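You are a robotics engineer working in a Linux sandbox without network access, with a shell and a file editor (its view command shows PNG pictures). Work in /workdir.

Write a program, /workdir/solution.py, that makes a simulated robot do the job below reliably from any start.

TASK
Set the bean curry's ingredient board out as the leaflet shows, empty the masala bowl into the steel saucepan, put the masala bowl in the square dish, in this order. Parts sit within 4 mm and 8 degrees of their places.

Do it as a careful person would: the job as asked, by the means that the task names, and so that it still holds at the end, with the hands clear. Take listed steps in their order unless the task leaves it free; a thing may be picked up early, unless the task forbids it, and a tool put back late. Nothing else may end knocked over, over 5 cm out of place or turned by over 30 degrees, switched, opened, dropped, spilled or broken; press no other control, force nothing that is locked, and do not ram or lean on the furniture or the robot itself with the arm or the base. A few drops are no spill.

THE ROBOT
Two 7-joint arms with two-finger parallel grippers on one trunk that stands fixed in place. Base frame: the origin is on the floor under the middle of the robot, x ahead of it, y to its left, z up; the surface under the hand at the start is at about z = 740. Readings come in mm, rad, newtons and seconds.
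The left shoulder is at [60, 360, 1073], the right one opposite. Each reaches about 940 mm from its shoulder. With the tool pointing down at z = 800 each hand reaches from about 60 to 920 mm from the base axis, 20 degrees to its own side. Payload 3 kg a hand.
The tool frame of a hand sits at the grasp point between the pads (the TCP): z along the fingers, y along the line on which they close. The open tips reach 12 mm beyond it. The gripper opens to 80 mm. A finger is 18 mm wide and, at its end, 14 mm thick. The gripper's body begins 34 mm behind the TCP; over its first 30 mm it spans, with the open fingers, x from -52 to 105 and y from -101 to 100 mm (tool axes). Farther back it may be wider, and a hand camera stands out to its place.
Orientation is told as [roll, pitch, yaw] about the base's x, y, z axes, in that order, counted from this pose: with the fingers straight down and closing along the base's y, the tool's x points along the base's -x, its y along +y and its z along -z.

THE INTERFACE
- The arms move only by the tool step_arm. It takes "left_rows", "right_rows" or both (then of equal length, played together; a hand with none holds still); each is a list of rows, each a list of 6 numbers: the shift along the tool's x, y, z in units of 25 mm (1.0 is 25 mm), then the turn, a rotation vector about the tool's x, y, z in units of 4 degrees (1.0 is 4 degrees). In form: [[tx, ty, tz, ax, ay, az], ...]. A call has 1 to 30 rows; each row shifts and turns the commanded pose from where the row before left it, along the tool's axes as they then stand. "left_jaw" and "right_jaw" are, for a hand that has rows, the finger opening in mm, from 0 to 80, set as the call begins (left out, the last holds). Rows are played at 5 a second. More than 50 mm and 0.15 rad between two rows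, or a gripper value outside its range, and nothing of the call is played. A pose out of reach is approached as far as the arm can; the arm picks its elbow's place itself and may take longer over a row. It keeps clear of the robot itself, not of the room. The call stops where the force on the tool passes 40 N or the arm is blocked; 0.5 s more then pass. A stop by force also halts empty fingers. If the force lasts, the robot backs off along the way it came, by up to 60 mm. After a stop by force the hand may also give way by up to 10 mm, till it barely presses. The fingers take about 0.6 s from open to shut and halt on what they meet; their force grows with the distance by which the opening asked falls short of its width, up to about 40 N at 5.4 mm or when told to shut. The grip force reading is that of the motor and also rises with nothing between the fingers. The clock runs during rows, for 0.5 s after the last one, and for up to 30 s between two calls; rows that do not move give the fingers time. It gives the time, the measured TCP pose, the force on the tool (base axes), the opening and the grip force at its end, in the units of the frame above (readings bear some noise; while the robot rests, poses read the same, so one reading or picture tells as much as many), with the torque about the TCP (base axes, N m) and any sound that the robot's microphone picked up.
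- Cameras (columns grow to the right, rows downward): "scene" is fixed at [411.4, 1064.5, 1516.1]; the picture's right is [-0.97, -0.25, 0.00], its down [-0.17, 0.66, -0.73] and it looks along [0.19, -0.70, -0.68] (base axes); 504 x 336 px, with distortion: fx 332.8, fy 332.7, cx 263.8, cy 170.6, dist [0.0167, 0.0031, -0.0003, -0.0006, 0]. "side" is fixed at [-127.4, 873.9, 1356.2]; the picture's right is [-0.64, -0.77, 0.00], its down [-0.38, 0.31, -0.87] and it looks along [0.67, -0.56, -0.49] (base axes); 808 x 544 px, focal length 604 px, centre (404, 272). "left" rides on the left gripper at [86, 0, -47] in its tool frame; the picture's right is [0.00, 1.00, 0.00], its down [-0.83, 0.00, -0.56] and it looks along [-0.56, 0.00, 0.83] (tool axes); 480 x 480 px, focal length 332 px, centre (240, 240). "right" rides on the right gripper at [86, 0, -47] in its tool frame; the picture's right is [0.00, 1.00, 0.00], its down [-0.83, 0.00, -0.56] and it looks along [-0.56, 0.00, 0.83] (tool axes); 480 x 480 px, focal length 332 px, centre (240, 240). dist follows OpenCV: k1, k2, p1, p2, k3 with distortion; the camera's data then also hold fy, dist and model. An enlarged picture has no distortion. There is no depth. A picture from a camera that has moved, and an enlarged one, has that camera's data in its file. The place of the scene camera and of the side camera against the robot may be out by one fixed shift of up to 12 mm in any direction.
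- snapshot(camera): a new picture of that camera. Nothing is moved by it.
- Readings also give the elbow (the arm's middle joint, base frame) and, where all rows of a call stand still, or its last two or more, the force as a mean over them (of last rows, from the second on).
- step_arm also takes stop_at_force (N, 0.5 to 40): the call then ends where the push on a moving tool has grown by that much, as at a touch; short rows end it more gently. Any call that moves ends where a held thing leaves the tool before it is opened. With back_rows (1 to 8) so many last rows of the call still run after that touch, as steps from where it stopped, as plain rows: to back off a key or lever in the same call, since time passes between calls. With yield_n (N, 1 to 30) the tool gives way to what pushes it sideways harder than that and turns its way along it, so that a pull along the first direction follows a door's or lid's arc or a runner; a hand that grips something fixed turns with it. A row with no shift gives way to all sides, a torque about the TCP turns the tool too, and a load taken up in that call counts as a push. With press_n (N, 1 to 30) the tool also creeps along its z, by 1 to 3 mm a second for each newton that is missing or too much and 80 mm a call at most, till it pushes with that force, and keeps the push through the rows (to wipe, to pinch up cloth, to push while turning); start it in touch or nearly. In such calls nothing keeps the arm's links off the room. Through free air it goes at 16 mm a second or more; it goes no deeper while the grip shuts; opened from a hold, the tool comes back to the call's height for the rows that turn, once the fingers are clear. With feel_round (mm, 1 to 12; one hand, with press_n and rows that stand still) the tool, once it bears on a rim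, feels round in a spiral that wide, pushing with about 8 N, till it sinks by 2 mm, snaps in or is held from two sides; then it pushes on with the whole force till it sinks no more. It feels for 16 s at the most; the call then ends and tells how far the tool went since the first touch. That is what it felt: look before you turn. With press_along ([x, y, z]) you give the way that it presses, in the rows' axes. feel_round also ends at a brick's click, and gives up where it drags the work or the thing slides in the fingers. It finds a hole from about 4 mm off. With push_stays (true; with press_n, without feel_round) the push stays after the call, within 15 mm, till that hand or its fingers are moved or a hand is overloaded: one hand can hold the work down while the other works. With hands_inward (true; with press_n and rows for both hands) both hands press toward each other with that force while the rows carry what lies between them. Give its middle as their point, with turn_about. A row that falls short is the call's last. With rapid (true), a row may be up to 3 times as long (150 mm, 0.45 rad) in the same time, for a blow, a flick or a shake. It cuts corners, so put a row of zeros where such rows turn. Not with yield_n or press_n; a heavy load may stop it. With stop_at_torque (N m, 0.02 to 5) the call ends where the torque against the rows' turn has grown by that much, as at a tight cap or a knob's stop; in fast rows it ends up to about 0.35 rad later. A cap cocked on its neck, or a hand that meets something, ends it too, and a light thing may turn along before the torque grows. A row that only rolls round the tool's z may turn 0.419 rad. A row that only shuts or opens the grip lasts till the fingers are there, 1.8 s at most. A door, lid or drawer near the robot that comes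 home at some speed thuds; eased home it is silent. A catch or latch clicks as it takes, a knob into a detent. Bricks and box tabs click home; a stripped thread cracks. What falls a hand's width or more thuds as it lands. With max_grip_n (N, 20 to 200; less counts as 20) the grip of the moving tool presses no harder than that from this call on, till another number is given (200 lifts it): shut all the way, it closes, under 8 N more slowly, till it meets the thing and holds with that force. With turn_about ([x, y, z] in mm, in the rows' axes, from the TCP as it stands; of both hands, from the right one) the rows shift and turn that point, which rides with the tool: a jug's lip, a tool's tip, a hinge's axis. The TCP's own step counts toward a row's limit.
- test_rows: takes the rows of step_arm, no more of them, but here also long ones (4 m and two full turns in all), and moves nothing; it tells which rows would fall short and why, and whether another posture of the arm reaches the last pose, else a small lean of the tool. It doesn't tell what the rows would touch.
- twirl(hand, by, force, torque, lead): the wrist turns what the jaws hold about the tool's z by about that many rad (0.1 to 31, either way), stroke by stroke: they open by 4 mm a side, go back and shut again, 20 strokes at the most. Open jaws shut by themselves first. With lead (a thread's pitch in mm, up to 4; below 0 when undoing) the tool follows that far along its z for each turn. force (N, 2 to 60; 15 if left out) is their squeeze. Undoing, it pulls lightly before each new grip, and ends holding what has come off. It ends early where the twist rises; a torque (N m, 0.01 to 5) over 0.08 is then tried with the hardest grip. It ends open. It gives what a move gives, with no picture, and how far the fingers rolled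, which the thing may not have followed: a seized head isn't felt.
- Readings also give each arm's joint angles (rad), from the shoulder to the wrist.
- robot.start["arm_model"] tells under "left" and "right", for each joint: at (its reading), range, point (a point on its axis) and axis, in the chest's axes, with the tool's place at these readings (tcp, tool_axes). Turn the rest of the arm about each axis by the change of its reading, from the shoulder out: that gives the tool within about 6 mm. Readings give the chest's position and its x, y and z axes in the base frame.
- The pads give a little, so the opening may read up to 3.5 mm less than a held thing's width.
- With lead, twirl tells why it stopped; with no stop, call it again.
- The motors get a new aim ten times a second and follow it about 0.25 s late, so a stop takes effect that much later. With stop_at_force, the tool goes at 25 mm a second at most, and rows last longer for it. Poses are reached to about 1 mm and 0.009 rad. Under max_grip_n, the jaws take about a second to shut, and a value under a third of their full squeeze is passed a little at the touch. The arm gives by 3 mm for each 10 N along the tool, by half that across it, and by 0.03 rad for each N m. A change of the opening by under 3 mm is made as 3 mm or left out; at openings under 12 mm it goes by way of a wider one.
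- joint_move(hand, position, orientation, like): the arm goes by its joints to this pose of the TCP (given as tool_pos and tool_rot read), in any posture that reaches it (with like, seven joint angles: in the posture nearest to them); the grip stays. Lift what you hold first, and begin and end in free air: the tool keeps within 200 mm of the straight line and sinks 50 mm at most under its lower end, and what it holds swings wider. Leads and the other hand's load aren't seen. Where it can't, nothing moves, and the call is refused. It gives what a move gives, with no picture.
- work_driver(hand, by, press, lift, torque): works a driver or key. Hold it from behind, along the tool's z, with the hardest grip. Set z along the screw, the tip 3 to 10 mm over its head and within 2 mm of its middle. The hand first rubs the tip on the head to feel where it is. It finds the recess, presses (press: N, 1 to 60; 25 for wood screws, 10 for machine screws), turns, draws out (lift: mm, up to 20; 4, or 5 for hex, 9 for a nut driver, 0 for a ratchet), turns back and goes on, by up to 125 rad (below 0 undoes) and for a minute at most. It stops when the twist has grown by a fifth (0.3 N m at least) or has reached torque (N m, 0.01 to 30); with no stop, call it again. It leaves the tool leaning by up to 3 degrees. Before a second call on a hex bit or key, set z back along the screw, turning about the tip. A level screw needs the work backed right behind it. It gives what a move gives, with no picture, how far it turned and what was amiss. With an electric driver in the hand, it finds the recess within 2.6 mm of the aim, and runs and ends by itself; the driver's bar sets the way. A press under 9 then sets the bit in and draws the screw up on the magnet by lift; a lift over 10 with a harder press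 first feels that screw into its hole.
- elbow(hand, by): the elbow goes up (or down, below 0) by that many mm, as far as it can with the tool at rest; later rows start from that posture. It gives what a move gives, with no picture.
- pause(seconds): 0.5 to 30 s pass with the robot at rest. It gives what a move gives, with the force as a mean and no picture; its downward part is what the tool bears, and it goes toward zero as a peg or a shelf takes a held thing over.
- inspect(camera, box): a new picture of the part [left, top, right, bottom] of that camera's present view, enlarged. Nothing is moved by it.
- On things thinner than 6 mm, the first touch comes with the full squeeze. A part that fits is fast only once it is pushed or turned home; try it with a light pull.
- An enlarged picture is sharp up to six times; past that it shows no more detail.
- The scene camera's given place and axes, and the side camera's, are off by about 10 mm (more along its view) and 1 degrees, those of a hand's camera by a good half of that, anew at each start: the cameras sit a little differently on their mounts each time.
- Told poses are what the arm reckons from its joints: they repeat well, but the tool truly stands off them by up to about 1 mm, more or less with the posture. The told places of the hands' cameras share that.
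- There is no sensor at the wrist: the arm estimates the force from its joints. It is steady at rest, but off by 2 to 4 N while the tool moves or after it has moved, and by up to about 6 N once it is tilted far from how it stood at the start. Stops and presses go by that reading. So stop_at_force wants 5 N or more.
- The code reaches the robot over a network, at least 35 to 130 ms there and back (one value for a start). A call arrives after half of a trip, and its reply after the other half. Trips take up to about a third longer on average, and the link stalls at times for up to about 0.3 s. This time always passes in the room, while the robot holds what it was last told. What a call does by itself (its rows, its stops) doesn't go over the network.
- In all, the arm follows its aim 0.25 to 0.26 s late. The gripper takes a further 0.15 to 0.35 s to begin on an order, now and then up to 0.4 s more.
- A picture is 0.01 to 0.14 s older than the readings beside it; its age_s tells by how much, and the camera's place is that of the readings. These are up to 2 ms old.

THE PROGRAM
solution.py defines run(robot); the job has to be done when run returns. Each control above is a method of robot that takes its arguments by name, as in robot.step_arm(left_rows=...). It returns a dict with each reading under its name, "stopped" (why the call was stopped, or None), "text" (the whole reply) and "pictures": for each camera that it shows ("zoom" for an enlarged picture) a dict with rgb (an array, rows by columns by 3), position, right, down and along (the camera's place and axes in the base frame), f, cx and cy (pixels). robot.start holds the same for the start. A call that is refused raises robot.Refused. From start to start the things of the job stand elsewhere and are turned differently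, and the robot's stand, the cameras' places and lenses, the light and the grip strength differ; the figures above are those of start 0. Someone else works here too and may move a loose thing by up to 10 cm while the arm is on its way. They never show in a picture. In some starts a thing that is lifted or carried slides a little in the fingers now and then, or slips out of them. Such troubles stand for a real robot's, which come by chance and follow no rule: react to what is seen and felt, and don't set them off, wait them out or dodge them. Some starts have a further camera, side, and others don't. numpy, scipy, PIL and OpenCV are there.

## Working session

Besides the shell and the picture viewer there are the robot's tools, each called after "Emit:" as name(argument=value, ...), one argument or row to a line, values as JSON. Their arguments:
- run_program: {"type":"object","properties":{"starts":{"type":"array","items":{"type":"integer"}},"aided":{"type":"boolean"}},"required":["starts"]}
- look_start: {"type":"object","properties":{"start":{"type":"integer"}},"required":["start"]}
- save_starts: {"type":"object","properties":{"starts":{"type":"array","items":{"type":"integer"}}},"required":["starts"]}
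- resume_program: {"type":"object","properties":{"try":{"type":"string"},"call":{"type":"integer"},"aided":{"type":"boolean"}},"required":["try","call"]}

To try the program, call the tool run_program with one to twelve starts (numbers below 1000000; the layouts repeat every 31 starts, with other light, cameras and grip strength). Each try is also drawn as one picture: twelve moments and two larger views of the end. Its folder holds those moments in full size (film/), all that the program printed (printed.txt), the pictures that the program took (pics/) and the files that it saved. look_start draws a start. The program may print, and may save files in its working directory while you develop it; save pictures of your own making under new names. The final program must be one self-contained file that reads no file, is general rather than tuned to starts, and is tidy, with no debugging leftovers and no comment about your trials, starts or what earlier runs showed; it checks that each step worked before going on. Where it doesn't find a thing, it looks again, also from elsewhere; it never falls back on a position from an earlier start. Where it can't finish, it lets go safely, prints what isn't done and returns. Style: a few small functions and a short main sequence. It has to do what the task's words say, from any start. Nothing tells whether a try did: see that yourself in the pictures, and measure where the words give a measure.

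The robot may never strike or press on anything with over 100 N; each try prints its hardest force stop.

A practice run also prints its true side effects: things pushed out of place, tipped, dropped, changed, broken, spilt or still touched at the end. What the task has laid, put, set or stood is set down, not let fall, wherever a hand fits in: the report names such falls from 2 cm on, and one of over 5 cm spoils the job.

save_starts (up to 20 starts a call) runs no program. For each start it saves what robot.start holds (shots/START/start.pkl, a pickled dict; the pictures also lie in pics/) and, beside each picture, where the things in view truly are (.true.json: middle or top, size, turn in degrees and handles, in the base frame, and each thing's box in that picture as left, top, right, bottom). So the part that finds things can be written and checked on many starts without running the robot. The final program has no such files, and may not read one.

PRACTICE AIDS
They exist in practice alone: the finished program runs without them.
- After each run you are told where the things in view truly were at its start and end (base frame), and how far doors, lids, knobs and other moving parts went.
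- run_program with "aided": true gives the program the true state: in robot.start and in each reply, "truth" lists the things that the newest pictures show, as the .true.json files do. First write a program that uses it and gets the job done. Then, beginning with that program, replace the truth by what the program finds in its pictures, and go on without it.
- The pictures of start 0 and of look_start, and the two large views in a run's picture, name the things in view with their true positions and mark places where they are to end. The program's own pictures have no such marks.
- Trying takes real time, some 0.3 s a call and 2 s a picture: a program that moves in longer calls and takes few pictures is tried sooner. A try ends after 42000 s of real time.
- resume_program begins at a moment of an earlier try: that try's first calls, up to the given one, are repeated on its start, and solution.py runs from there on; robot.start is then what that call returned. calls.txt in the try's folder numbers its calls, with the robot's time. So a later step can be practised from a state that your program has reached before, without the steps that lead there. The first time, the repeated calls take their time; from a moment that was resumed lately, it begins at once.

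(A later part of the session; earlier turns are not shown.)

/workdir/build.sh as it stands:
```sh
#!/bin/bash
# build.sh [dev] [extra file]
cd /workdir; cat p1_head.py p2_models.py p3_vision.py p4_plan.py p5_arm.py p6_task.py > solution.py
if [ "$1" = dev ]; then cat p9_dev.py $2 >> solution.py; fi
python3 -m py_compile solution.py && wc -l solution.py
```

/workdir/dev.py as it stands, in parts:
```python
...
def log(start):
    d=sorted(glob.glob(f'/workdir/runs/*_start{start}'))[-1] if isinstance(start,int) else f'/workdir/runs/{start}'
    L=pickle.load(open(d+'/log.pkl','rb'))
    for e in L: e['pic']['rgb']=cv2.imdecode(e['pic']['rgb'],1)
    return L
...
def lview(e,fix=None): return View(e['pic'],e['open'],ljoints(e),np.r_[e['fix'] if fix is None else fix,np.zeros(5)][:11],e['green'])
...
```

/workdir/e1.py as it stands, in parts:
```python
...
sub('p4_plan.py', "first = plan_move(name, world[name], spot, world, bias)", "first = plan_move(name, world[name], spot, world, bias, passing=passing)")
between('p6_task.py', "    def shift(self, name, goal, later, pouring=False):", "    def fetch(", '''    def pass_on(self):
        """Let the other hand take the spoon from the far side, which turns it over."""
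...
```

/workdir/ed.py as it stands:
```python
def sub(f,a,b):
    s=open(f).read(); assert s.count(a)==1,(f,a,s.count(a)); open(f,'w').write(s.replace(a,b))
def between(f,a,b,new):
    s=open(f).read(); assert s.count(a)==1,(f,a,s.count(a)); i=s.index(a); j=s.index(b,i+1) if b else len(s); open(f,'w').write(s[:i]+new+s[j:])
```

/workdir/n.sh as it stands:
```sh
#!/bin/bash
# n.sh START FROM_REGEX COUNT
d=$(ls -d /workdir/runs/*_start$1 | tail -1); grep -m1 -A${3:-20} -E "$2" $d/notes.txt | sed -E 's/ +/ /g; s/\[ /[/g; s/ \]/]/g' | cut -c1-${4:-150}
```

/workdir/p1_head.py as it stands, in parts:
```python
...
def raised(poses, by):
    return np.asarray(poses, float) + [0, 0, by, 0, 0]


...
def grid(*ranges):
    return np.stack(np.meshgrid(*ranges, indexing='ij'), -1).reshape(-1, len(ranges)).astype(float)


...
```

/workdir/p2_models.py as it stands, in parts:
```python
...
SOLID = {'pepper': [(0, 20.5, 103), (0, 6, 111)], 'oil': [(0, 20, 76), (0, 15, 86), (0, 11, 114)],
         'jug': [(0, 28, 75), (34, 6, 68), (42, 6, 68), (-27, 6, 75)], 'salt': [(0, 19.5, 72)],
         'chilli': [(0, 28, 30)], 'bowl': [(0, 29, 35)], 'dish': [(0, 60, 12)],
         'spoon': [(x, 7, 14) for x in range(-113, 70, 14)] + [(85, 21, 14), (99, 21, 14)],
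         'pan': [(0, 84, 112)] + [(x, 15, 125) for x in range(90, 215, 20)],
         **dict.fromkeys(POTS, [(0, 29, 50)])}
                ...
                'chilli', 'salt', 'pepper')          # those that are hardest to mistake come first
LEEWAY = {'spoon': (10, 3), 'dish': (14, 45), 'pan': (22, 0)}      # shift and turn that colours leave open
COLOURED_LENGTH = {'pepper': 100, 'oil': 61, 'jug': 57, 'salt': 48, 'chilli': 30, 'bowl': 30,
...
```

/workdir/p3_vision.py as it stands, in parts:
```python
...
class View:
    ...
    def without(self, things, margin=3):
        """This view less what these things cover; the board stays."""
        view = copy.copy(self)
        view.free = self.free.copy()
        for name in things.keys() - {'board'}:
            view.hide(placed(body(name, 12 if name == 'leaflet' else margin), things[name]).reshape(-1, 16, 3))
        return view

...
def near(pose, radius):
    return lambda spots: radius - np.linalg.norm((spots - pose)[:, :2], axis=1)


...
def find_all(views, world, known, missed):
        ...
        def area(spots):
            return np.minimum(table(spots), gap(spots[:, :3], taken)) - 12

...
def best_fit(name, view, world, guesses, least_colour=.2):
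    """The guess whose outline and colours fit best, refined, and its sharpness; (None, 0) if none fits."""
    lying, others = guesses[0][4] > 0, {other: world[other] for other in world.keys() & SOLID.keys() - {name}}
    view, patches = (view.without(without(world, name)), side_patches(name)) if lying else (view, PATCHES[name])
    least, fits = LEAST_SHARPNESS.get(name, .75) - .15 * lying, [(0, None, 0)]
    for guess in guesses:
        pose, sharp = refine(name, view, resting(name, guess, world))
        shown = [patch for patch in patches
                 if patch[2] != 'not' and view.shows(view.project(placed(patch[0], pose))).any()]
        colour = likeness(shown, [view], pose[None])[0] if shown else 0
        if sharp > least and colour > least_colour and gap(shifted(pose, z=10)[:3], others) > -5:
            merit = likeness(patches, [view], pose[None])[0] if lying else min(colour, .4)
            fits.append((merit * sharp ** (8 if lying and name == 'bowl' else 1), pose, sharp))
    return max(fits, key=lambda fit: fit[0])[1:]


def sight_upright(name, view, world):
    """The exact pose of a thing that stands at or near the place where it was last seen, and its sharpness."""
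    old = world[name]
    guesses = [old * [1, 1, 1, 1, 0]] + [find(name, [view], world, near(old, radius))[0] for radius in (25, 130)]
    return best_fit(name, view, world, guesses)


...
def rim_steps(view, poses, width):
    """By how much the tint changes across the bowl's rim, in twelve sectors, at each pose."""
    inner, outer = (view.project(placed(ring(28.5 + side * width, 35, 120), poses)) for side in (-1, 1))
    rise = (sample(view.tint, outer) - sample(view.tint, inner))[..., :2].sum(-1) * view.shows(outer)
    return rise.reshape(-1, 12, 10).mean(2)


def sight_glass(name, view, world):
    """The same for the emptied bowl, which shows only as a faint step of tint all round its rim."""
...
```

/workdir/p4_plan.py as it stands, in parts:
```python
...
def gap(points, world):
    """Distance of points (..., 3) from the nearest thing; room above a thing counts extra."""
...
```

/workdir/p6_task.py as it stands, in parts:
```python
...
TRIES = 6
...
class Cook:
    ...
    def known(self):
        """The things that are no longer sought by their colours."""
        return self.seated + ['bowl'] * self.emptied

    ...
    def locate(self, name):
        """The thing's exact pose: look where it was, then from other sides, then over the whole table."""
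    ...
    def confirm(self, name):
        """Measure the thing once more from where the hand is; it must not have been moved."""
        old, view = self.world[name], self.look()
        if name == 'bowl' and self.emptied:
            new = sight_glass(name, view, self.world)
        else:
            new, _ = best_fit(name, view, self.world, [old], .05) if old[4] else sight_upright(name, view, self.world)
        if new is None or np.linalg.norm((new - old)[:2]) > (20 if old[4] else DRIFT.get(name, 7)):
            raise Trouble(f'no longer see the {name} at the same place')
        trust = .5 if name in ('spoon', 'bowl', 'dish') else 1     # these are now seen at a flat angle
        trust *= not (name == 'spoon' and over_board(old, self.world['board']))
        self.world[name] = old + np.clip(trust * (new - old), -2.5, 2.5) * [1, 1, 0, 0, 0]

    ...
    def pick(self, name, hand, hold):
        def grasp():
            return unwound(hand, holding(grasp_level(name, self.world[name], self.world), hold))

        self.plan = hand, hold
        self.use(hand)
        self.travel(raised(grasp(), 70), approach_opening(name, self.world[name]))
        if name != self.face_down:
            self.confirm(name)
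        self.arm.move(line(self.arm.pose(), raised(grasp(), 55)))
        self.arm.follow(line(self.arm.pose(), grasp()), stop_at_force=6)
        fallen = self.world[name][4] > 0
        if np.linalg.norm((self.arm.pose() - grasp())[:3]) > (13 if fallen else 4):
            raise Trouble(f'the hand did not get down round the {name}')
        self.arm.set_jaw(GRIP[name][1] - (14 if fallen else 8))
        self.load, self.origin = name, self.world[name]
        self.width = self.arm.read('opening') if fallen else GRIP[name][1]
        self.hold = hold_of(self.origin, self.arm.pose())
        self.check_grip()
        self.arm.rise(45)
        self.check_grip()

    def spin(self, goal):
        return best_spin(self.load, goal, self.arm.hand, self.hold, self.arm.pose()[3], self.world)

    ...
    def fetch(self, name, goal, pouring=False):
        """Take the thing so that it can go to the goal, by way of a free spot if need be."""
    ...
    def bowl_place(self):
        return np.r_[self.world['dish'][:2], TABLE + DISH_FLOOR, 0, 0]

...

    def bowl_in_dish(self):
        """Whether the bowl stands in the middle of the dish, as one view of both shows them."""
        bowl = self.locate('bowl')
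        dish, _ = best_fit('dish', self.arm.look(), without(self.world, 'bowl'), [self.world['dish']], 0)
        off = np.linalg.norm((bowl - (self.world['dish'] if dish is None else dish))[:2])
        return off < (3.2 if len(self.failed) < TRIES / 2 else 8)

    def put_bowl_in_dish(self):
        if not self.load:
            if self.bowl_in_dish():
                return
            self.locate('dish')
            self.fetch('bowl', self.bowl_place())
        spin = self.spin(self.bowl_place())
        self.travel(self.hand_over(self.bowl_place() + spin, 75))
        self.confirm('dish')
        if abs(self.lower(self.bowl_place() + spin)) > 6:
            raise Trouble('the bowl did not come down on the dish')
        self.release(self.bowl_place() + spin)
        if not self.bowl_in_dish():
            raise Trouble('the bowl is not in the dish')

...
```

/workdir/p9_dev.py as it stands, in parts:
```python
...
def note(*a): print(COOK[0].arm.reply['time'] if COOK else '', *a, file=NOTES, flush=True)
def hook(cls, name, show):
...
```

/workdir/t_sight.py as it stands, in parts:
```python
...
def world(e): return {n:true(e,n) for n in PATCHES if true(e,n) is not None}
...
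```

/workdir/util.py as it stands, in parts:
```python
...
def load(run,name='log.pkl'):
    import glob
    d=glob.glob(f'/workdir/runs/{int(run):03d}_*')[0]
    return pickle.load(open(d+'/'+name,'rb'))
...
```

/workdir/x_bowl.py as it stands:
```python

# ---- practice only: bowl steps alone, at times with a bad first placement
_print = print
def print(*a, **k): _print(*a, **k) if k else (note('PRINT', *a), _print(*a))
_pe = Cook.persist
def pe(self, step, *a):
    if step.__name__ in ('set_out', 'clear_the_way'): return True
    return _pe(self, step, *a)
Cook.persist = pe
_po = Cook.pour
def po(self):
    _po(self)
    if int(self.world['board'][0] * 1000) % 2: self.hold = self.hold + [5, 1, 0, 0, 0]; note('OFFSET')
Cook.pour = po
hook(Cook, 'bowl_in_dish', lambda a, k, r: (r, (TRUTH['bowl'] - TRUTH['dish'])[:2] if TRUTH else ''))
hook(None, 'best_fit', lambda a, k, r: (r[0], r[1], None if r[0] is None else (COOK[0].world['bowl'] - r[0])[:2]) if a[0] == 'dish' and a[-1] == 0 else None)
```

Emit:
run_program(
  starts=[165,170,171,174,175,177,179,180],
  aided=true,
)

```text
start 165: the program ran to its end; ended at 230 s after 141 calls; force stops 0; side effects: none; picture: runs/036_start165/film.png
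truly, at the start (base frame, mm): ingredient board middle [651.0, 149.0, 749.0], turned -89.0 degrees; curry spoon middle [632.0, 383.0, 747.0], turned -3.0 degrees; oil cruet middle [824.0, 313.0, 797.0], turned 2.0 degrees; pepper grinder middle [570.0, 455.0, 795.0], turned -94.0 degrees; salt cellar middle [525.0, 634.0, 776.0], turned -12.0 degrees; tomato jug middle [844.0, 116.0, 778.0], turned -104.0 degrees; chickpea pot middle [630.0, 550.0, 765.0], turned -90.0 degrees; butter bean pot middle [706.0, 502.0, 765.0], turned -93.0 degrees; baked bean pot middle [823.0, 489.0, 765.0], turned 100.0 degrees; chilli dish middle [517.0, 556.0, 755.0], turned -57.0 degrees; masala bowl middle [550.0, -103.0, 757.0], turned 28.0 degrees; steel saucepan middle [827.0, -180.0, 795.0], turned -12.0 degrees; saucer top [528.0, -237.0, 744.0], turned -106.0 degrees
truly, at the end (base frame, mm): ingredient board middle [651.0, 149.0, 749.0], turned -89.0 degrees; curry spoon middle [632.0, 383.0, 747.0], turned -3.0 degrees; oil cruet middle [824.0, 313.0, 797.0], turned 2.0 degrees; pepper grinder middle [570.0, 455.0, 795.0], turned -94.0 degrees; salt cellar middle [525.0, 634.0, 776.0], turned -12.0 degrees; tomato jug middle [844.0, 116.0, 778.0], turned -104.0 degrees; chickpea pot middle [630.0, 550.0, 765.0], turned -90.0 degrees; butter bean pot middle [706.0, 502.0, 765.0], turned -93.0 degrees; baked bean pot middle [823.0, 489.0, 765.0], turned 100.0 degrees; chilli dish middle [517.0, 556.0, 755.0], turned -57.0 degrees; masala bowl middle [530.0, -239.0, 761.0], turned 28.0 degrees; steel saucepan middle [827.0, -180.0, 795.0], turned -12.0 degrees; saucer top [528.0, -237.0, 744.0], turned -106.0 degrees
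Done.

start 170: the program ran to its end; ended at 641 s after 411 calls; force stops 0; side effects: none; picture: runs/036_start170/film.png
truly, at the start (base frame, mm): ingredient board middle [636.0, 60.0, 749.0], turned -90.0 degrees; curry spoon middle [612.0, 287.0, 747.0], turned 3.0 degrees; oil cruet middle [802.0, 290.0, 797.0], turned 92.0 degrees; pepper grinder middle [660.0, 501.0, 795.0], turned -81.0 degrees; salt cellar middle [833.0, 366.0, 776.0], turned -34.0 degrees; tomato jug middle [813.0, -18.0, 778.0], turned -105.0 degrees; chickpea pot middle [829.0, 176.0, 765.0], turned -38.0 degrees; butter bean pot middle [522.0, 363.0, 765.0], turned -9.0 degrees; baked bean pot middle [783.0, 473.0, 765.0], turned -82.0 degrees; chilli dish middle [633.0, 408.0, 755.0], turned -25.0 degrees; masala bowl middle [547.0, -235.0, 757.0], turned -122.0 degrees; steel saucepan middle [811.0, -276.0, 795.0], turned -27.0 degrees; saucer top [555.0, -351.0, 744.0], turned -90.0 degrees; square dish middle [555.0, -351.0, 746.0], turned -90.0 degrees; cork mat middle [753.0, -246.0, 744.0], turned -89.0 degrees
truly, at the end (base frame, mm): ingredient board middle [636.0, 60.0, 749.0], turned -90.0 degrees; curry spoon middle [612.0, 287.0, 747.0], turned 3.0 degrees; oil cruet middle [802.0, 290.0, 797.0], turned 92.0 degrees; pepper grinder middle [660.0, 501.0, 795.0], turned -81.0 degrees; salt cellar middle [833.0, 366.0, 776.0], turned -34.0 degrees; tomato jug middle [813.0, -18.0, 778.0], turned -105.0 degrees; chickpea pot middle [829.0, 176.0, 765.0], turned -38.0 degrees; butter bean pot middle [522.0, 363.0, 765.0], turned -9.0 degrees; baked bean pot middle [783.0, 473.0, 765.0], turned -82.0 degrees; chilli dish middle [633.0,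 408.0, 755.0], turned -25.0 degrees; masala bowl middle [561.0, -349.0, 761.0], turned -121.0 degrees; steel saucepan middle [811.0, -276.0, 795.0], turned -27.0 degrees; saucer top [555.0, -351.0, 744.0], turned -90.0 degrees
Trouble: the bowl is not in the dish
Trouble: could not find the dish
Trouble: could not find the bowl
Done.

start 171: the program ran to its end; ended at 688 s after 436 calls; force stops 0; side effects: none; picture: runs/036_start171/film.png
truly, at the start (base frame, mm): ingredient board middle [646.0, 66.0, 749.0], turned -89.0 degrees; curry spoon middle [626.0, 288.0, 747.0], turned 0.0 degrees; oil cruet middle [795.0, 346.0, 797.0], turned -73.0 degrees; pepper grinder middle [484.0, 25.0, 795.0], turned 0.0 degrees; salt cellar middle [713.0, 348.0, 776.0], turned -22.0 degrees; tomato jug middle [824.0, 127.0, 778.0], turned 87.0 degrees; chickpea pot middle [620.0, 529.0, 765.0], turned -93.0 degrees; butter bean pot middle [516.0, 514.0, 765.0], turned -154.0 degrees; baked bean pot middle [860.0, 467.0, 765.0], turned 68.0 degrees; chilli dish middle [619.0, 447.0, 755.0], turned 95.0 degrees; masala bowl middle [568.0, -219.0, 757.0], turned -91.0 degrees; steel saucepan middle [850.0, -320.0, 789.0], turned -4.0 degrees; saucer top [539.0, -359.0, 744.0], turned -69.0 degrees; cork mat middle [747.0, -239.0, 744.0], turned -76.0 degrees; square dish middle [539.0, -359.0, 746.0], turned -69.0 degrees
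truly, at the end (base frame, mm): ingredient board middle [646.0, 66.0, 749.0], turned -89.0 degrees; curry spoon middle [626.0, 288.0, 747.0], turned 0.0 degrees; oil cruet middle [795.0, 346.0, 797.0], turned -73.0 degrees; pepper grinder middle [484.0, 25.0, 795.0], turned 0.0 degrees; salt cellar middle [713.0, 348.0, 776.0], turned -22.0 degrees; tomato jug middle [824.0, 127.0, 778.0], turned 87.0 degrees; chickpea pot middle [620.0, 529.0, 765.0], turned -93.0 degrees; butter bean pot middle [516.0, 514.0, 765.0], turned -154.0 degrees; baked bean pot middle [860.0, 467.0, 765.0], turned 68.0 degrees; chilli dish middle [619.0, 447.0, 755.0], turned 95.0 degrees; masala bowl middle [543.0, -358.0, 761.0], turned -71.0 degrees; steel saucepan middle [850.0, -320.0, 789.0], turned -4.0 degrees; saucer top [539.0, -359.0, 744.0], turned -69.0 degrees; square dish middle [539.0, -359.0, 746.0], turned -69.0 degrees
Trouble: the bowl is not in the dish
Trouble: could not find the dish
Trouble: could not find the bowl
Trouble: could not find the bowl
Done.

start 174: the program ran to its end; ended at 240 s after 142 calls; force stops 0; side effects: none; picture: runs/036_start174/film.png
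truly, at the start (base frame, mm): ingredient board middle [565.0, -61.0, 749.0], turned -87.0 degrees; curry spoon middle [506.0, 180.0, 747.0], turned -7.0 degrees; oil cruet middle [711.0, 208.0, 797.0], turned 15.0 degrees; pepper grinder middle [649.0, 309.0, 795.0], turned 119.0 degrees; salt cellar middle [667.0, 409.0, 776.0], turned 119.0 degrees; tomato jug middle [759.0, 30.0, 778.0], turned -16.0 degrees; chickpea pot middle [780.0, 287.0, 765.0], turned -168.0 degrees; butter bean pot middle [419.0, 298.0, 765.0], turned 19.0 degrees; baked bean pot middle [543.0, 336.0, 765.0], turned 133.0 degrees; chilli dish middle [452.0, 412.0, 755.0], turned -82.0 degrees; masala bowl middle [362.0, -240.0, 757.0], turned -136.0 degrees; steel saucepan middle [662.0, -474.0, 795.0], turned -56.0 degrees; saucer top [414.0, -435.0, 744.0], turned -103.0 degrees
truly, at the end (base frame, mm): ingredient board middle [565.0, -61.0, 749.0], turned -87.0 degrees; curry spoon middle [506.0, 180.0, 747.0], turned -7.0 degrees; oil cruet middle [711.0, 208.0, 797.0], turned 15.0 degrees; pepper grinder middle [649.0, 309.0, 795.0], turned 119.0 degrees; salt cellar middle [667.0, 409.0, 776.0], turned 119.0 degrees; tomato jug middle [759.0, 30.0, 778.0], turned -16.0 degrees; chickpea pot middle [780.0, 287.0, 765.0], turned -168.0 degrees; butter bean pot middle [419.0, 298.0, 765.0], turned 19.0 degrees; baked bean pot middle [543.0, 336.0, 765.0], turned 133.0 degrees; chilli dish middle [452.0, 412.0, 755.0], turned -82.0 degrees; masala bowl middle [415.0, -434.0, 761.0], turned 165.0 degrees; steel saucepan middle [662.0, -474.0, 795.0], turned -56.0 degrees; saucer top [414.0, -435.0, 744.0], turned -103.0 degrees; square dish middle [414.0, -435.0, 746.0], turned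 -103.0 degrees
Done.

start 175: the program ran to its end; ended at 956 s after 609 calls; force stops 0; side effects: none; picture: runs/036_start175/film.png
truly, at the start (base frame, mm): ingredient board middle [543.0, 24.0, 749.0], turned -85.0 degrees; curry spoon middle [562.0, 284.0, 747.0], turned -9.0 degrees; oil cruet middle [753.0, 243.0, 797.0], turned 128.0 degrees; pepper grinder middle [722.0, 92.0, 795.0], turned 106.0 degrees; salt cellar middle [743.0, 487.0, 776.0], turned 141.0 degrees; tomato jug middle [761.0, -33.0, 778.0], turned -64.0 degrees; chickpea pot middle [648.0, 375.0, 765.0], turned -165.0 degrees; butter bean pot middle [532.0, 378.0, 765.0], turned -109.0 degrees; baked bean pot middle [810.0, 353.0, 765.0], turned 157.0 degrees; chilli dish middle [488.0, 520.0, 755.0], turned -72.0 degrees; masala bowl middle [468.0, -251.0, 757.0], turned 111.0 degrees; steel saucepan middle [727.0, -399.0, 789.0], turned -99.0 degrees; saucer top [528.0, -421.0, 744.0], turned -126.0 degrees; cork mat middle [698.0, -272.0, 744.0], turned -90.0 degrees
truly, at the end (base frame, mm): ingredient board middle [543.0, 24.0, 749.0], turned -85.0 degrees; curry spoon middle [562.0, 284.0, 747.0], turned -9.0 degrees; oil cruet middle [753.0, 243.0, 797.0], turned 128.0 degrees; pepper grinder middle [722.0, 92.0, 795.0], turned 106.0 degrees; salt cellar middle [743.0, 487.0, 776.0], turned 141.0 degrees; tomato jug middle [761.0, -33.0, 778.0], turned -64.0 degrees; chickpea pot middle [648.0, 375.0, 765.0], turned -165.0 degrees; butter bean pot middle [532.0, 378.0, 765.0], turned -109.0 degrees; baked bean pot middle [810.0, 353.0, 765.0], turned 157.0 degrees; chilli dish middle [488.0, 520.0, 755.0], turned -72.0 degrees; masala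 bowl middle [532.0, -417.0, 761.0], turned 141.0 degrees; steel saucepan middle [727.0, -400.0, 789.0], turned -99.0 degrees; saucer top [528.0, -421.0, 744.0], turned -126.0 degrees; square dish middle [528.0, -421.0, 746.0], turned -126.0 degrees
Trouble: the bowl is not in the dish
Trouble: could not find the dish
Trouble: could not find the bowl
Trouble: could not find the bowl
Trouble: could not find the bowl
Trouble: no longer see the bowl at the same place
Not done: put the bowl in the dish

start 177: the program ran to its end; ended at 244 s after 145 calls; force stops 0; side effects: none; picture: runs/036_start177/film.png
truly, at the start (base frame, mm): ingredient board middle [559.0, -58.0, 749.0], turned -86.0 degrees; curry spoon middle [566.0, 176.0, 747.0], turned -1.0 degrees; oil cruet middle [555.0, 262.0, 797.0], turned 48.0 degrees; pepper grinder middle [492.0, 341.0, 795.0], turned 49.0 degrees; salt cellar middle [660.0, 351.0, 776.0], turned 27.0 degrees; tomato jug middle [769.0, -148.0, 778.0], turned -59.0 degrees; chickpea pot middle [754.0, 72.0, 765.0], turned -25.0 degrees; butter bean pot middle [501.0, 454.0, 765.0], turned -116.0 degrees; baked bean pot middle [766.0, -23.0, 765.0], turned -79.0 degrees; chilli dish middle [766.0, 267.0, 755.0], turned 93.0 degrees; masala bowl middle [481.0, -346.0, 757.0], turned -143.0 degrees; steel saucepan middle [679.0, -461.0, 795.0], turned -82.0 degrees; saucer top [474.0, -468.0, 744.0], turned -84.0 degrees
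truly, at the end (base frame, mm): ingredient board middle [559.0, -58.0, 749.0], turned -86.0 degrees; curry spoon middle [566.0, 176.0, 747.0], turned -1.0 degrees; oil cruet middle [555.0, 262.0, 797.0], turned 48.0 degrees; pepper grinder middle [492.0, 341.0, 795.0], turned 49.0 degrees; salt cellar middle [660.0, 351.0, 776.0], turned 27.0 degrees; tomato jug middle [769.0, -148.0, 778.0], turned -59.0 degrees; chickpea pot middle [754.0, 72.0, 765.0], turned -25.0 degrees; butter bean pot middle [501.0, 454.0, 765.0], turned -116.0 degrees; baked bean pot middle [766.0, -23.0, 765.0], turned -79.0 degrees; chilli dish middle [766.0, 267.0, 755.0], turned 93.0 degrees; masala bowl middle [473.0, -467.0, 761.0], turned -104.0 degrees; steel saucepan middle [679.0, -461.0, 795.0], turned -82.0 degrees; saucer top [474.0, -468.0, 744.0], turned -84.0 degrees; square dish middle [474.0, -468.0, 746.0], turned -84.0 degrees
Done.

start 179: the program ran to its end; ended at 230 s after 140 calls; force stops 0; side effects: none; picture: runs/036_start179/film.png
truly, at the start (base frame, mm): ingredient board middle [602.0, 101.0, 749.0], turned -92.0 degrees; curry spoon middle [700.0, 340.0, 747.0], turned 4.0 degrees; oil cruet middle [682.0, 439.0, 797.0], turned 50.0 degrees; pepper grinder middle [841.0, 262.0, 795.0], turned -122.0 degrees; salt cellar middle [831.0, 177.0, 776.0], turned 72.0 degrees; tomato jug middle [805.0, 92.0, 778.0], turned 19.0 degrees; chickpea pot middle [572.0, 534.0, 765.0], turned 173.0 degrees; butter bean pot middle [501.0, 422.0, 765.0], turned -80.0 degrees; baked bean pot middle [791.0, 430.0, 765.0], turned -53.0 degrees; chilli dish middle [761.0, 556.0, 755.0], turned 58.0 degrees; masala bowl middle [532.0,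 -173.0, 757.0], turned 113.0 degrees; steel saucepan middle [811.0, -313.0, 791.0], turned 8.0 degrees; saucer top [519.0, -309.0, 744.0], turned -91.0 degrees; cork mat middle [710.0, -213.0, 744.0], turned -106.0 degrees; square dish middle [519.0, -309.0, 746.0], turned -91.0 degrees
truly, at the end (base frame, mm): ingredient board middle [602.0, 101.0, 749.0], turned -92.0 degrees; curry spoon middle [700.0, 340.0, 747.0], turned 4.0 degrees; oil cruet middle [682.0, 439.0, 797.0], turned 50.0 degrees; pepper grinder middle [841.0, 262.0, 795.0], turned -122.0 degrees; salt cellar middle [831.0, 177.0, 776.0], turned 72.0 degrees; tomato jug middle [805.0, 92.0, 778.0], turned 19.0 degrees; chickpea pot middle [572.0, 534.0, 765.0], turned 173.0 degrees; butter bean pot middle [501.0, 422.0, 765.0], turned -80.0 degrees; baked bean pot middle [791.0, 430.0, 765.0], turned -53.0 degrees; chilli dish middle [761.0, 556.0, 755.0], turned 58.0 degrees; masala bowl middle [519.0, -308.0, 761.0], turned 93.0 degrees; steel saucepan middle [811.0, -313.0, 791.0], turned 7.0 degrees; saucer top [519.0, -309.0, 744.0], turned -91.0 degrees
Done.

start 180: the program ran to its end; ended at 251 s after 142 calls; force stops 0; side effects: none; picture: runs/036_start180/film.png
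truly, at the start (base frame, mm): ingredient board middle [586.0, 10.0, 749.0], turned -90.0 degrees; curry spoon middle [561.0, 233.0, 747.0], turned 0.0 degrees; oil cruet middle [779.0, 183.0, 797.0], turned 127.0 degrees; pepper grinder middle [814.0, 342.0, 795.0], turned -58.0 degrees; salt cellar middle [791.0, 451.0, 776.0], turned 140.0 degrees; tomato jug middle [793.0, 26.0, 778.0], turned 2.0 degrees; chickpea pot middle [534.0, 435.0, 765.0], turned 142.0 degrees; butter bean pot middle [517.0, 329.0, 765.0], turned -72.0 degrees; baked bean pot middle [645.0, 306.0, 765.0], turned 4.0 degrees; chilli dish middle [444.0, 450.0, 755.0], turned -83.0 degrees; masala bowl middle [578.0, -229.0, 757.0], turned 103.0 degrees; steel saucepan middle [812.0, -357.0, 787.0], turned 3.0 degrees; saucer top [472.0, -345.0, 744.0], turned -98.0 degrees
truly, at the end (base frame, mm): ingredient board middle [586.0, 10.0, 749.0], turned -90.0 degrees; curry spoon middle [561.0, 233.0, 747.0], turned 0.0 degrees; oil cruet middle [779.0, 183.0, 797.0], turned 127.0 degrees; pepper grinder middle [814.0, 342.0, 795.0], turned -58.0 degrees; salt cellar middle [791.0, 451.0, 776.0], turned 140.0 degrees; tomato jug middle [793.0, 26.0, 778.0], turned 2.0 degrees; chickpea pot middle [534.0, 435.0, 765.0], turned 142.0 degrees; butter bean pot middle [517.0, 329.0, 765.0], turned -72.0 degrees; baked bean pot middle [645.0, 306.0, 765.0], turned 4.0 degrees; chilli dish middle [444.0, 450.0, 755.0], turned -83.0 degrees; masala bowl middle [472.0, -344.0, 761.0], turned 143.0 degrees; steel saucepan middle [812.0, -357.0, 787.0], turned 3.0 degrees; saucer top [472.0, -345.0, 744.0], turned -98.0 degrees; square dish middle [472.0, -345.0, 746.0], turned -98.0 degrees
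Done.
```

```bash
cd /workdir; ./n.sh 170 OFFSET 22 170; echo; ./n.sh 175 "OFFSET" 200 190 | tail -14; for s in 165 174 177 179 180; do ./n.sh $s "best_fit" 1; done
```

```text
199.3 OFFSET
204.2 confirm 26 dish ERR [1. 0.1 0.]
208.5 lower -0.1
216.7 sight_glass 27 [560.6 -350.3 744. 0. 0.] (array([4.6, 0.6]), np.float64(0.36)) ERR [-0.4 -1.3 0.]
217.9 best_fit [555.3 -351.3 740. 0.5 0.] 1.9133798187590993 [5.3 1.]
217.9 bowl_in_dish False [6. 2.]
217.9 PRINT Trouble: the bowl is not in the dish
222.3 sight_glass 29 [560.4 -350.5 744. 0. 0.] (array([4.4, 0.4]), np.float64(0.33)) ERR [-0.6 -1.5 0.]
223.5 best_fit [555.4 -351.5 740. 0.5 0.] 1.8819570775577943 [5. 1.1]
223.5 bowl_in_dish False [6. 2.]
226.0 sight 31 dish None T [555. -351. 744. -90. 0.] d None
230.4 sight 32 dish None T [555. -351. 744. -90. 0.] d None
239.7 sight 33 dish None T [555. -351. 744. -90. 0.] d None
299.6 sight 42 dish None T [555. -351. 744. -90. 0.] d None
312.3 sight 43 dish None T [555. -351. 744. -90. 0.] d None
324.5 sight 44 dish None T [555. -351. 744. -90. 0.] d None
356.2 unwind [-6.8 -35.6 -12.6 140. -7.7 75.2 -15.1]
377.3 PRINT Trouble: could not find the dish
389.4 sight_glass 53 None None
401.3 sight_glass 54 None None
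413.1 sight_glass 55 None None
472.6 sight_glass 64 None None
481.1 unwind [-6. -37. -10.9 141.2 -6.7 75.2 -12.9]

857.4 sight_glass 119 None None
862.9 sight_glass 120 None None
870.8 sight_glass 121 None None
930.8 sight_glass 130 None None
936.3 sight_glass 131 [556.1 -423.6 744. 30. 0.] (array([6.3, 6.7]), np.float64(0.53)) ERR [24.1 -6.6 -0.]
937.5 best_fit [534.3 -425.3 740. -36. 0.] 1.1834114826141333 [21.8 1.6]
937.5 bowl_in_dish False [4. 4.]
940.4 sight 133 dish [529.1 -421. 740. -36. 0.] T [528. -421. 744. -126. 0.] d [-20.8 9.3] ERR [1.1 0. 0.]
949.8 sight_glass 134 [531.9 -416.2 744. 30. 0.] (array([2.8, 4.8]), np.float64(0.54)) ERR [-0.1 0.8 -0.]
949.8 confirm TROUBLE no longer see the bowl at the same place
949.8 pick TROUBLE no longer see the bowl at the same place
949.8 PRINT Trouble: no longer see the bowl at the same place
956.3 PRINT Not done: put the bowl in the dish
956.3 END pepper[-5.1, 100.2, 795.0, -0.0, 0.0] oil[-70.9, 144.3, 797.0, -0.0, 0.0] jug[-53.5, 124.3, 778.0, 21.0, 0.0] salt[-474.8, 155.6, 776.0, -0.0, 0.0] butter[-310.6, 23.9, 765.0, -0.0
221.6 best_fit [528.8 -237.7 740. -16.1 0.] 2.020522874065559 [1.5 -1.8]
221.6 bowl_in_dish True [2. -2.]
234.8 best_fit [415.3 -435.9 740. -13.6 0.] 1.8907856510923167 [0.8 1.4]
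234.8 bowl_in_dish True [1. 1.]
238.1 best_fit [473. -466.9 740. 5.7 0.] 2.006660582632557 [-1. 0.6]
238.1 bowl_in_dish True [-1. 1.]
217.5 best_fit [518.2 -307.1 740. -0.7 0.] 1.7735133152247555 [-0.7 0.6]
217.5 bowl_in_dish True [0. 1.]
244.1 best_fit [471.5 -343.2 740. -8.3 0.] 1.9465659180209607 [0.4 0.6]
244.1 bowl_in_dish True [0. 1.]
```

```bash
cd /workdir && python3 - <<'E'
from ed import *
sub('p2_models.py',"LEEWAY = {","CONTENT = {'dish': 'bowl'}                           # what may share a thing's place\nLEEWAY = {")
sub('p3_vision.py',"gap(spots[:, :3], taken)) - 12","gap(spots[:, :3], without(taken, CONTENT.get(name)))) - 12")
sub('p3_vision.py','''    lying, others = guesses[0][4] > 0, {other: world[other] for other in world.keys() & SOLID.keys() - {name}}
''','''    lying = guesses[0][4] > 0
    others = {other: world[other] for other in world.keys() & SOLID.keys() - {name, CONTENT.get(name)}}
''')
between('p6_task.py','    def bowl_in_dish(self):','        spin = self.spin(self.bowl_place())','''    def bowl_in_dish(self):
        off = self.locate('bowl') - self.locate('dish')
        return np.linalg.norm(off[:2]) < (3.2 if len(self.failed) < TRIES / 2 else 8)

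    def put_bowl_in_dish(self):
        if not self.load:
            if self.bowl_in_dish():
                return
            self.fetch('bowl', self.bowl_place())
''')
sub('p6_task.py',"the bowl is not in the dish","the bowl is not in the middle of the dish")
sub('x_bowl.py',"if int(self.world['board'][0] * 1000) % 2: self.hold = self.hold + [5, 1, 0, 0, 0]; note('OFFSET')","self.hold = self.hold + [(5, -6, 10, -15)[int(self.world['board'][0] * 1000) % 4], 1, 0, 0, 0]; note('OFFSET', self.hold)")
between('x_bowl.py',"hook(None, 'best_fit'",None,'')
E
cat > t_glass5.py <<'E'
from dev import *
import re
out={12:[],20:[]}
for d in sorted(glob.glob('runs/036_*')+glob.glob('runs/026_*')+glob.glob('runs/034_*')):
    L=log(d[5:])
    for l in open(d+'/notes.txt'):
        m=re.match(r'\S+ sight (\d+) dish \[([^\]]*)\]',l)
        if not m: continue
        e=L[int(m[1])]; T=e['truth']
        if e['tag']!='look_at' or 'bowl' not in T or np.linalg.norm((T['bowl']-T['dish'])[:2])<60: continue
        v=lview(e); p=np.r_[[float(x) for x in m[2].split()],0][:5]; g=raised(p,4)+grid(range(-20,21,2),range(-20,21,2),[0],[0],[0])
        lo,hi=np.percentile(rim_steps(v,g,3.5),(30,70),axis=1); s=np.maximum(lo,-hi)
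        for r in out: out[r].append(s[near(p,r)(g)>0].max())
for r in out: print(r,len(out[r]),(np.sort(out[r])[-6:]*1000).round(1))
C=pickle.load(open('glass_cases.pkl','rb')); o=[]
for s,v,W,T in C:
    g=W['bowl']+grid(range(-10,11,2),range(-10,11,2),[0],[0],[0]); lo,hi=np.percentile(rim_steps(v,g,3.5),(30,70),axis=1); o.append(np.maximum(lo,-hi).max())
print('with bowl',(np.sort(o)[:6]*1000).round(1))
E
python3 t_glass5.py
```

```text
12 25 [5.5 5.9 5.9 6.1 7.  9.4]
20 25 [ 9.6  9.6  9.8 13.  13.8 17.5]
with bowl [18.4 19.1 20.1 21.3 21.9 22. ]
```

```bash
cd /workdir && sed -i 's/(5, -6, 10, -15)/(5, -6, 8, -9)/' x_bowl.py && ./build.sh dev x_bowl.py
```

```text
1497 solution.py
```

Emit:
run_program(
  starts=[170,171,174,175,177,180],
  aided=true,
)

```text
start 170: the program ran to its end; ended at 288 s after 190 calls; force stops 0; side effects: none; picture: runs/037_start170/film.png
truly, at the start (base frame, mm): ingredient board middle [636.0, 60.0, 749.0], turned -90.0 degrees; curry spoon middle [612.0, 287.0, 747.0], turned 3.0 degrees; oil cruet middle [802.0, 290.0, 797.0], turned 92.0 degrees; pepper grinder middle [660.0, 501.0, 795.0], turned -81.0 degrees; salt cellar middle [833.0, 366.0, 776.0], turned -34.0 degrees; tomato jug middle [813.0, -18.0, 778.0], turned -105.0 degrees; chickpea pot middle [829.0, 176.0, 765.0], turned -38.0 degrees; butter bean pot middle [522.0, 363.0, 765.0], turned -9.0 degrees; baked bean pot middle [783.0, 473.0, 765.0], turned -82.0 degrees; chilli dish middle [633.0, 408.0, 755.0], turned -25.0 degrees; masala bowl middle [547.0, -235.0, 757.0], turned -122.0 degrees; steel saucepan middle [811.0, -276.0, 795.0], turned -27.0 degrees; saucer top [555.0, -351.0, 744.0], turned -90.0 degrees;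 square dish middle [555.0, -351.0, 746.0], turned -90.0 degrees; cork mat middle [753.0, -246.0, 744.0], turned -89.0 degrees
truly, at the end (base frame, mm): ingredient board middle [636.0, 60.0, 749.0], turned -90.0 degrees; curry spoon middle [612.0, 287.0, 747.0], turned 3.0 degrees; oil cruet middle [802.0, 290.0, 797.0], turned 92.0 degrees; pepper grinder middle [660.0, 501.0, 795.0], turned -81.0 degrees; salt cellar middle [833.0, 366.0, 776.0], turned -34.0 degrees; tomato jug middle [813.0, -18.0, 778.0], turned -105.0 degrees; chickpea pot middle [829.0, 176.0, 765.0], turned -38.0 degrees; butter bean pot middle [522.0, 363.0, 765.0], turned -9.0 degrees; baked bean pot middle [783.0, 473.0, 765.0], turned -82.0 degrees; chilli dish middle [633.0, 408.0, 755.0], turned -25.0 degrees; masala bowl middle [556.0, -351.0, 761.0], turned -123.0 degrees; steel saucepan middle [811.0, -276.0, 795.0], turned -27.0 degrees; saucer top [555.0, -351.0, 744.0], turned -90.0 degrees
Trouble: the bowl is not in the middle of the dish
Trouble: no longer see the bowl at the same place
Done.

start 171: the program ran to its end; ended at 291 s after 181 calls; force stops 0; side effects: none; picture: runs/037_start171/film.png
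truly, at the start (base frame, mm): ingredient board middle [646.0, 66.0, 749.0], turned -89.0 degrees; curry spoon middle [626.0, 288.0, 747.0], turned 0.0 degrees; oil cruet middle [795.0, 346.0, 797.0], turned -73.0 degrees; pepper grinder middle [484.0, 25.0, 795.0], turned 0.0 degrees; salt cellar middle [713.0, 348.0, 776.0], turned -22.0 degrees; tomato jug middle [824.0, 127.0, 778.0], turned 87.0 degrees; chickpea pot middle [620.0, 529.0, 765.0], turned -93.0 degrees; butter bean pot middle [516.0, 514.0, 765.0], turned -154.0 degrees; baked bean pot middle [860.0, 467.0, 765.0], turned 68.0 degrees; chilli dish middle [619.0, 447.0, 755.0], turned 95.0 degrees; masala bowl middle [568.0, -219.0, 757.0], turned -91.0 degrees; steel saucepan middle [850.0, -320.0, 789.0], turned -4.0 degrees; saucer top [539.0, -359.0, 744.0], turned -69.0 degrees; cork mat middle [747.0, -239.0, 744.0], turned -76.0 degrees; square dish middle [539.0, -359.0, 746.0], turned -69.0 degrees
truly, at the end (base frame, mm): ingredient board middle [646.0, 66.0, 749.0], turned -89.0 degrees; curry spoon middle [626.0, 288.0, 747.0], turned 0.0 degrees; oil cruet middle [795.0, 346.0, 797.0], turned -73.0 degrees; pepper grinder middle [484.0, 25.0, 795.0], turned 0.0 degrees; salt cellar middle [713.0, 348.0, 776.0], turned -22.0 degrees; tomato jug middle [824.0, 127.0, 778.0], turned 87.0 degrees; chickpea pot middle [620.0, 529.0, 765.0], turned -93.0 degrees; butter bean pot middle [516.0, 514.0, 765.0], turned -154.0 degrees; baked bean pot middle [860.0, 467.0, 765.0], turned 68.0 degrees; chilli dish middle [619.0, 447.0, 755.0], turned 95.0 degrees; masala bowl middle [532.0, -361.0, 761.0], turned -70.0 degrees; steel saucepan middle [850.0, -320.0, 789.0], turned -4.0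 degrees; saucer top [539.0, -359.0, 744.0], turned -69.0 degrees; square dish middle [539.0, -359.0, 746.0], turned -69.0 degrees
Trouble: the bowl is not in the middle of the dish
Trouble: no longer see the bowl at the same place
Trouble: no longer see the bowl at the same place
Done.

start 174: the program ran to its end; ended at 284 s after 190 calls; force stops 0; side effects: none; picture: runs/037_start174/film.png
truly, at the start (base frame, mm): ingredient board middle [565.0, -61.0, 749.0], turned -87.0 degrees; curry spoon middle [506.0, 180.0, 747.0], turned -7.0 degrees; oil cruet middle [711.0, 208.0, 797.0], turned 15.0 degrees; pepper grinder middle [649.0, 309.0, 795.0], turned 119.0 degrees; salt cellar middle [667.0, 409.0, 776.0], turned 119.0 degrees; tomato jug middle [759.0, 30.0, 778.0], turned -16.0 degrees; chickpea pot middle [780.0, 287.0, 765.0], turned -168.0 degrees; butter bean pot middle [419.0, 298.0, 765.0], turned 19.0 degrees; baked bean pot middle [543.0, 336.0, 765.0], turned 133.0 degrees; chilli dish middle [452.0, 412.0, 755.0], turned -82.0 degrees; masala bowl middle [362.0, -240.0, 757.0], turned -136.0 degrees; steel saucepan middle [662.0, -474.0, 795.0], turned -56.0 degrees; saucer top [414.0, -435.0, 744.0], turned -103.0 degrees
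truly, at the end (base frame, mm): ingredient board middle [565.0, -61.0, 749.0], turned -87.0 degrees; curry spoon middle [506.0, 180.0, 747.0], turned -7.0 degrees; oil cruet middle [711.0, 208.0, 797.0], turned 15.0 degrees; pepper grinder middle [649.0, 309.0, 795.0], turned 119.0 degrees; salt cellar middle [667.0, 409.0, 776.0], turned 119.0 degrees; tomato jug middle [759.0, 30.0, 778.0], turned -16.0 degrees; chickpea pot middle [780.0, 287.0, 765.0], turned -168.0 degrees; butter bean pot middle [419.0, 298.0, 765.0], turned 19.0 degrees; baked bean pot middle [543.0, 336.0, 765.0], turned 133.0 degrees; chilli dish middle [452.0, 412.0, 755.0], turned -82.0 degrees; masala bowl middle [413.0, -434.0, 761.0], turned -147.0 degrees; steel saucepan middle [662.0, -474.0, 795.0], turned -56.0 degrees; saucer top [414.0, -435.0, 744.0], turned -103.0 degrees; square dish middle [414.0, -435.0, 746.0], turned -103.0 degrees
Trouble: the bowl is not in the middle of the dish
Trouble: no longer see the bowl at the same place
Done.

start 175: the program ran to its end; ended at 282 s after 177 calls; force stops 0; side effects: none; picture: runs/037_start175/film.png
truly, at the start (base frame, mm): ingredient board middle [543.0, 24.0, 749.0], turned -85.0 degrees; curry spoon middle [562.0, 284.0, 747.0], turned -9.0 degrees; oil cruet middle [753.0, 243.0, 797.0], turned 128.0 degrees; pepper grinder middle [722.0, 92.0, 795.0], turned 106.0 degrees; salt cellar middle [743.0, 487.0, 776.0], turned 141.0 degrees; tomato jug middle [761.0, -33.0, 778.0], turned -64.0 degrees; chickpea pot middle [648.0, 375.0, 765.0], turned -165.0 degrees; butter bean pot middle [532.0, 378.0, 765.0], turned -109.0 degrees; baked bean pot middle [810.0, 353.0, 765.0], turned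 157.0 degrees; chilli dish middle [488.0, 520.0, 755.0], turned -72.0 degrees; masala bowl middle [468.0, -251.0, 757.0], turned 111.0 degrees; steel saucepan middle [727.0, -399.0, 789.0], turned -99.0 degrees; saucer top [528.0, -421.0, 744.0], turned -126.0 degrees; cork mat middle [698.0, -272.0, 744.0], turned -90.0 degrees
truly, at the end (base frame, mm): ingredient board middle [543.0, 24.0, 749.0], turned -85.0 degrees; curry spoon middle [562.0, 284.0, 747.0], turned -9.0 degrees; oil cruet middle [753.0, 243.0, 797.0], turned 128.0 degrees; pepper grinder middle [722.0, 92.0, 795.0], turned 106.0 degrees; salt cellar middle [743.0, 487.0, 776.0], turned 141.0 degrees; tomato jug middle [761.0, -33.0, 778.0], turned -64.0 degrees; chickpea pot middle [648.0, 375.0, 765.0], turned -165.0 degrees; butter bean pot middle [532.0, 378.0, 765.0], turned -109.0 degrees; baked bean pot middle [810.0, 353.0, 765.0], turned 157.0 degrees; chilli dish middle [488.0, 520.0, 755.0], turned -72.0 degrees; masala bowl middle [527.0, -421.0, 761.0], turned 160.0 degrees; steel saucepan middle [727.0, -400.0, 789.0], turned -99.0 degrees; saucer top [528.0, -421.0, 744.0], turned -126.0 degrees; square dish middle [528.0, -421.0, 746.0], turned -126.0 degrees
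Trouble: the bowl is not in the middle of the dish
Done.

start 177: the program ran to its end; ended at 276 s after 180 calls; force stops 0; side effects: none; picture: runs/037_start177/film.png
truly, at the start (base frame, mm): ingredient board middle [559.0, -58.0, 749.0], turned -86.0 degrees; curry spoon middle [566.0, 176.0, 747.0], turned -1.0 degrees; oil cruet middle [555.0, 262.0, 797.0], turned 48.0 degrees; pepper grinder middle [492.0, 341.0, 795.0], turned 49.0 degrees; salt cellar middle [660.0, 351.0, 776.0], turned 27.0 degrees; tomato jug middle [769.0, -148.0, 778.0], turned -59.0 degrees; chickpea pot middle [754.0, 72.0, 765.0], turned -25.0 degrees; butter bean pot middle [501.0, 454.0, 765.0], turned -116.0 degrees; baked bean pot middle [766.0, -23.0, 765.0], turned -79.0 degrees; chilli dish middle [766.0, 267.0, 755.0], turned 93.0 degrees; masala bowl middle [481.0, -346.0, 757.0], turned -143.0 degrees; steel saucepan middle [679.0, -461.0, 795.0], turned -82.0 degrees; saucer top [474.0, -468.0, 744.0], turned -84.0 degrees
truly, at the end (base frame, mm): ingredient board middle [559.0, -58.0, 749.0], turned -86.0 degrees; curry spoon middle [566.0, 176.0, 747.0], turned -1.0 degrees; oil cruet middle [555.0, 262.0, 797.0], turned 48.0 degrees; pepper grinder middle [492.0, 341.0, 795.0], turned 49.0 degrees; salt cellar middle [660.0, 351.0, 776.0], turned 27.0 degrees; tomato jug middle [769.0, -148.0, 778.0], turned -59.0 degrees; chickpea pot middle [754.0, 72.0, 765.0], turned -25.0 degrees; butter bean pot middle [501.0, 454.0, 765.0], turned -116.0 degrees; baked bean pot middle [766.0, -23.0, 765.0], turned -79.0 degrees; chilli dish middle [766.0, 267.0, 755.0], turned 93.0 degrees; masala bowl middle [472.0, -468.0, 761.0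], turned -55.0 degrees; steel saucepan middle [679.0, -461.0, 795.0], turned -82.0 degrees; saucer top [474.0, -468.0, 744.0], turned -84.0 degrees; square dish middle [474.0, -468.0, 746.0], turned -84.0 degrees
Trouble: the bowl is not in the middle of the dish
Done.

start 180: the program ran to its end; ended at 285 s after 177 calls; force stops 0; side effects: none; picture: runs/037_start180/film.png
truly, at the start (base frame, mm): ingredient board middle [586.0, 10.0, 749.0], turned -90.0 degrees; curry spoon middle [561.0, 233.0, 747.0], turned 0.0 degrees; oil cruet middle [779.0, 183.0, 797.0], turned 127.0 degrees; pepper grinder middle [814.0, 342.0, 795.0], turned -58.0 degrees; salt cellar middle [791.0, 451.0, 776.0], turned 140.0 degrees; tomato jug middle [793.0, 26.0, 778.0], turned 2.0 degrees; chickpea pot middle [534.0, 435.0, 765.0], turned 142.0 degrees; butter bean pot middle [517.0, 329.0, 765.0], turned -72.0 degrees; baked bean pot middle [645.0, 306.0, 765.0], turned 4.0 degrees; chilli dish middle [444.0, 450.0, 755.0], turned -83.0 degrees; masala bowl middle [578.0, -229.0, 757.0], turned 103.0 degrees; steel saucepan middle [812.0, -357.0, 787.0], turned 3.0 degrees; saucer top [472.0, -345.0, 744.0], turned -98.0 degrees
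truly, at the end (base frame, mm): ingredient board middle [586.0, 10.0, 749.0], turned -90.0 degrees; curry spoon middle [561.0, 233.0, 747.0], turned 0.0 degrees; oil cruet middle [779.0, 183.0, 797.0], turned 127.0 degrees; pepper grinder middle [814.0, 342.0, 795.0], turned -58.0 degrees; salt cellar middle [791.0, 451.0, 776.0], turned 140.0 degrees; tomato jug middle [793.0, 26.0, 778.0], turned 2.0 degrees; chickpea pot middle [534.0, 435.0, 765.0], turned 142.0 degrees; butter bean pot middle [517.0, 329.0, 765.0], turned -72.0 degrees; baked bean pot middle [645.0, 306.0, 765.0], turned 4.0 degrees; chilli dish middle [444.0, 450.0, 755.0], turned -83.0 degrees; masala bowl middle [471.0, -343.0, 761.0], turned 124.0 degrees; steel saucepan middle [812.0, -357.0, 787.0], turned 3.0 degrees; saucer top [472.0, -345.0, 744.0], turned -98.0 degrees; square dish middle [472.0, -345.0, 746.0], turned -98.0 degrees
Trouble: the bowl is not in the middle of the dish
Done.
```

```bash
cd /workdir && python3 - <<'E'
from ed import *
sub('p6_task.py','''        if name == 'bowl' and self.emptied:
            new = sight_glass(name, view, self.world)
        else:
            new, _ = best_fit(name, view, self.world, [old], .05) if old[4] else sight_upright(name, view, self.world)
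''','''        new, _ = best_fit(name, view, self.world, [old], .05) if old[4] else sight_upright(name, view, self.world)
''')
sub('p6_task.py','''        if name != self.face_down:
            self.confirm(name)
''','''        if name not in (self.face_down, *self.known()):        # a spoon's back and bare glass show only from above
            self.confirm(name)
''')
E
./build.sh dev x_bowl.py
```

```text
1494 solution.py
```

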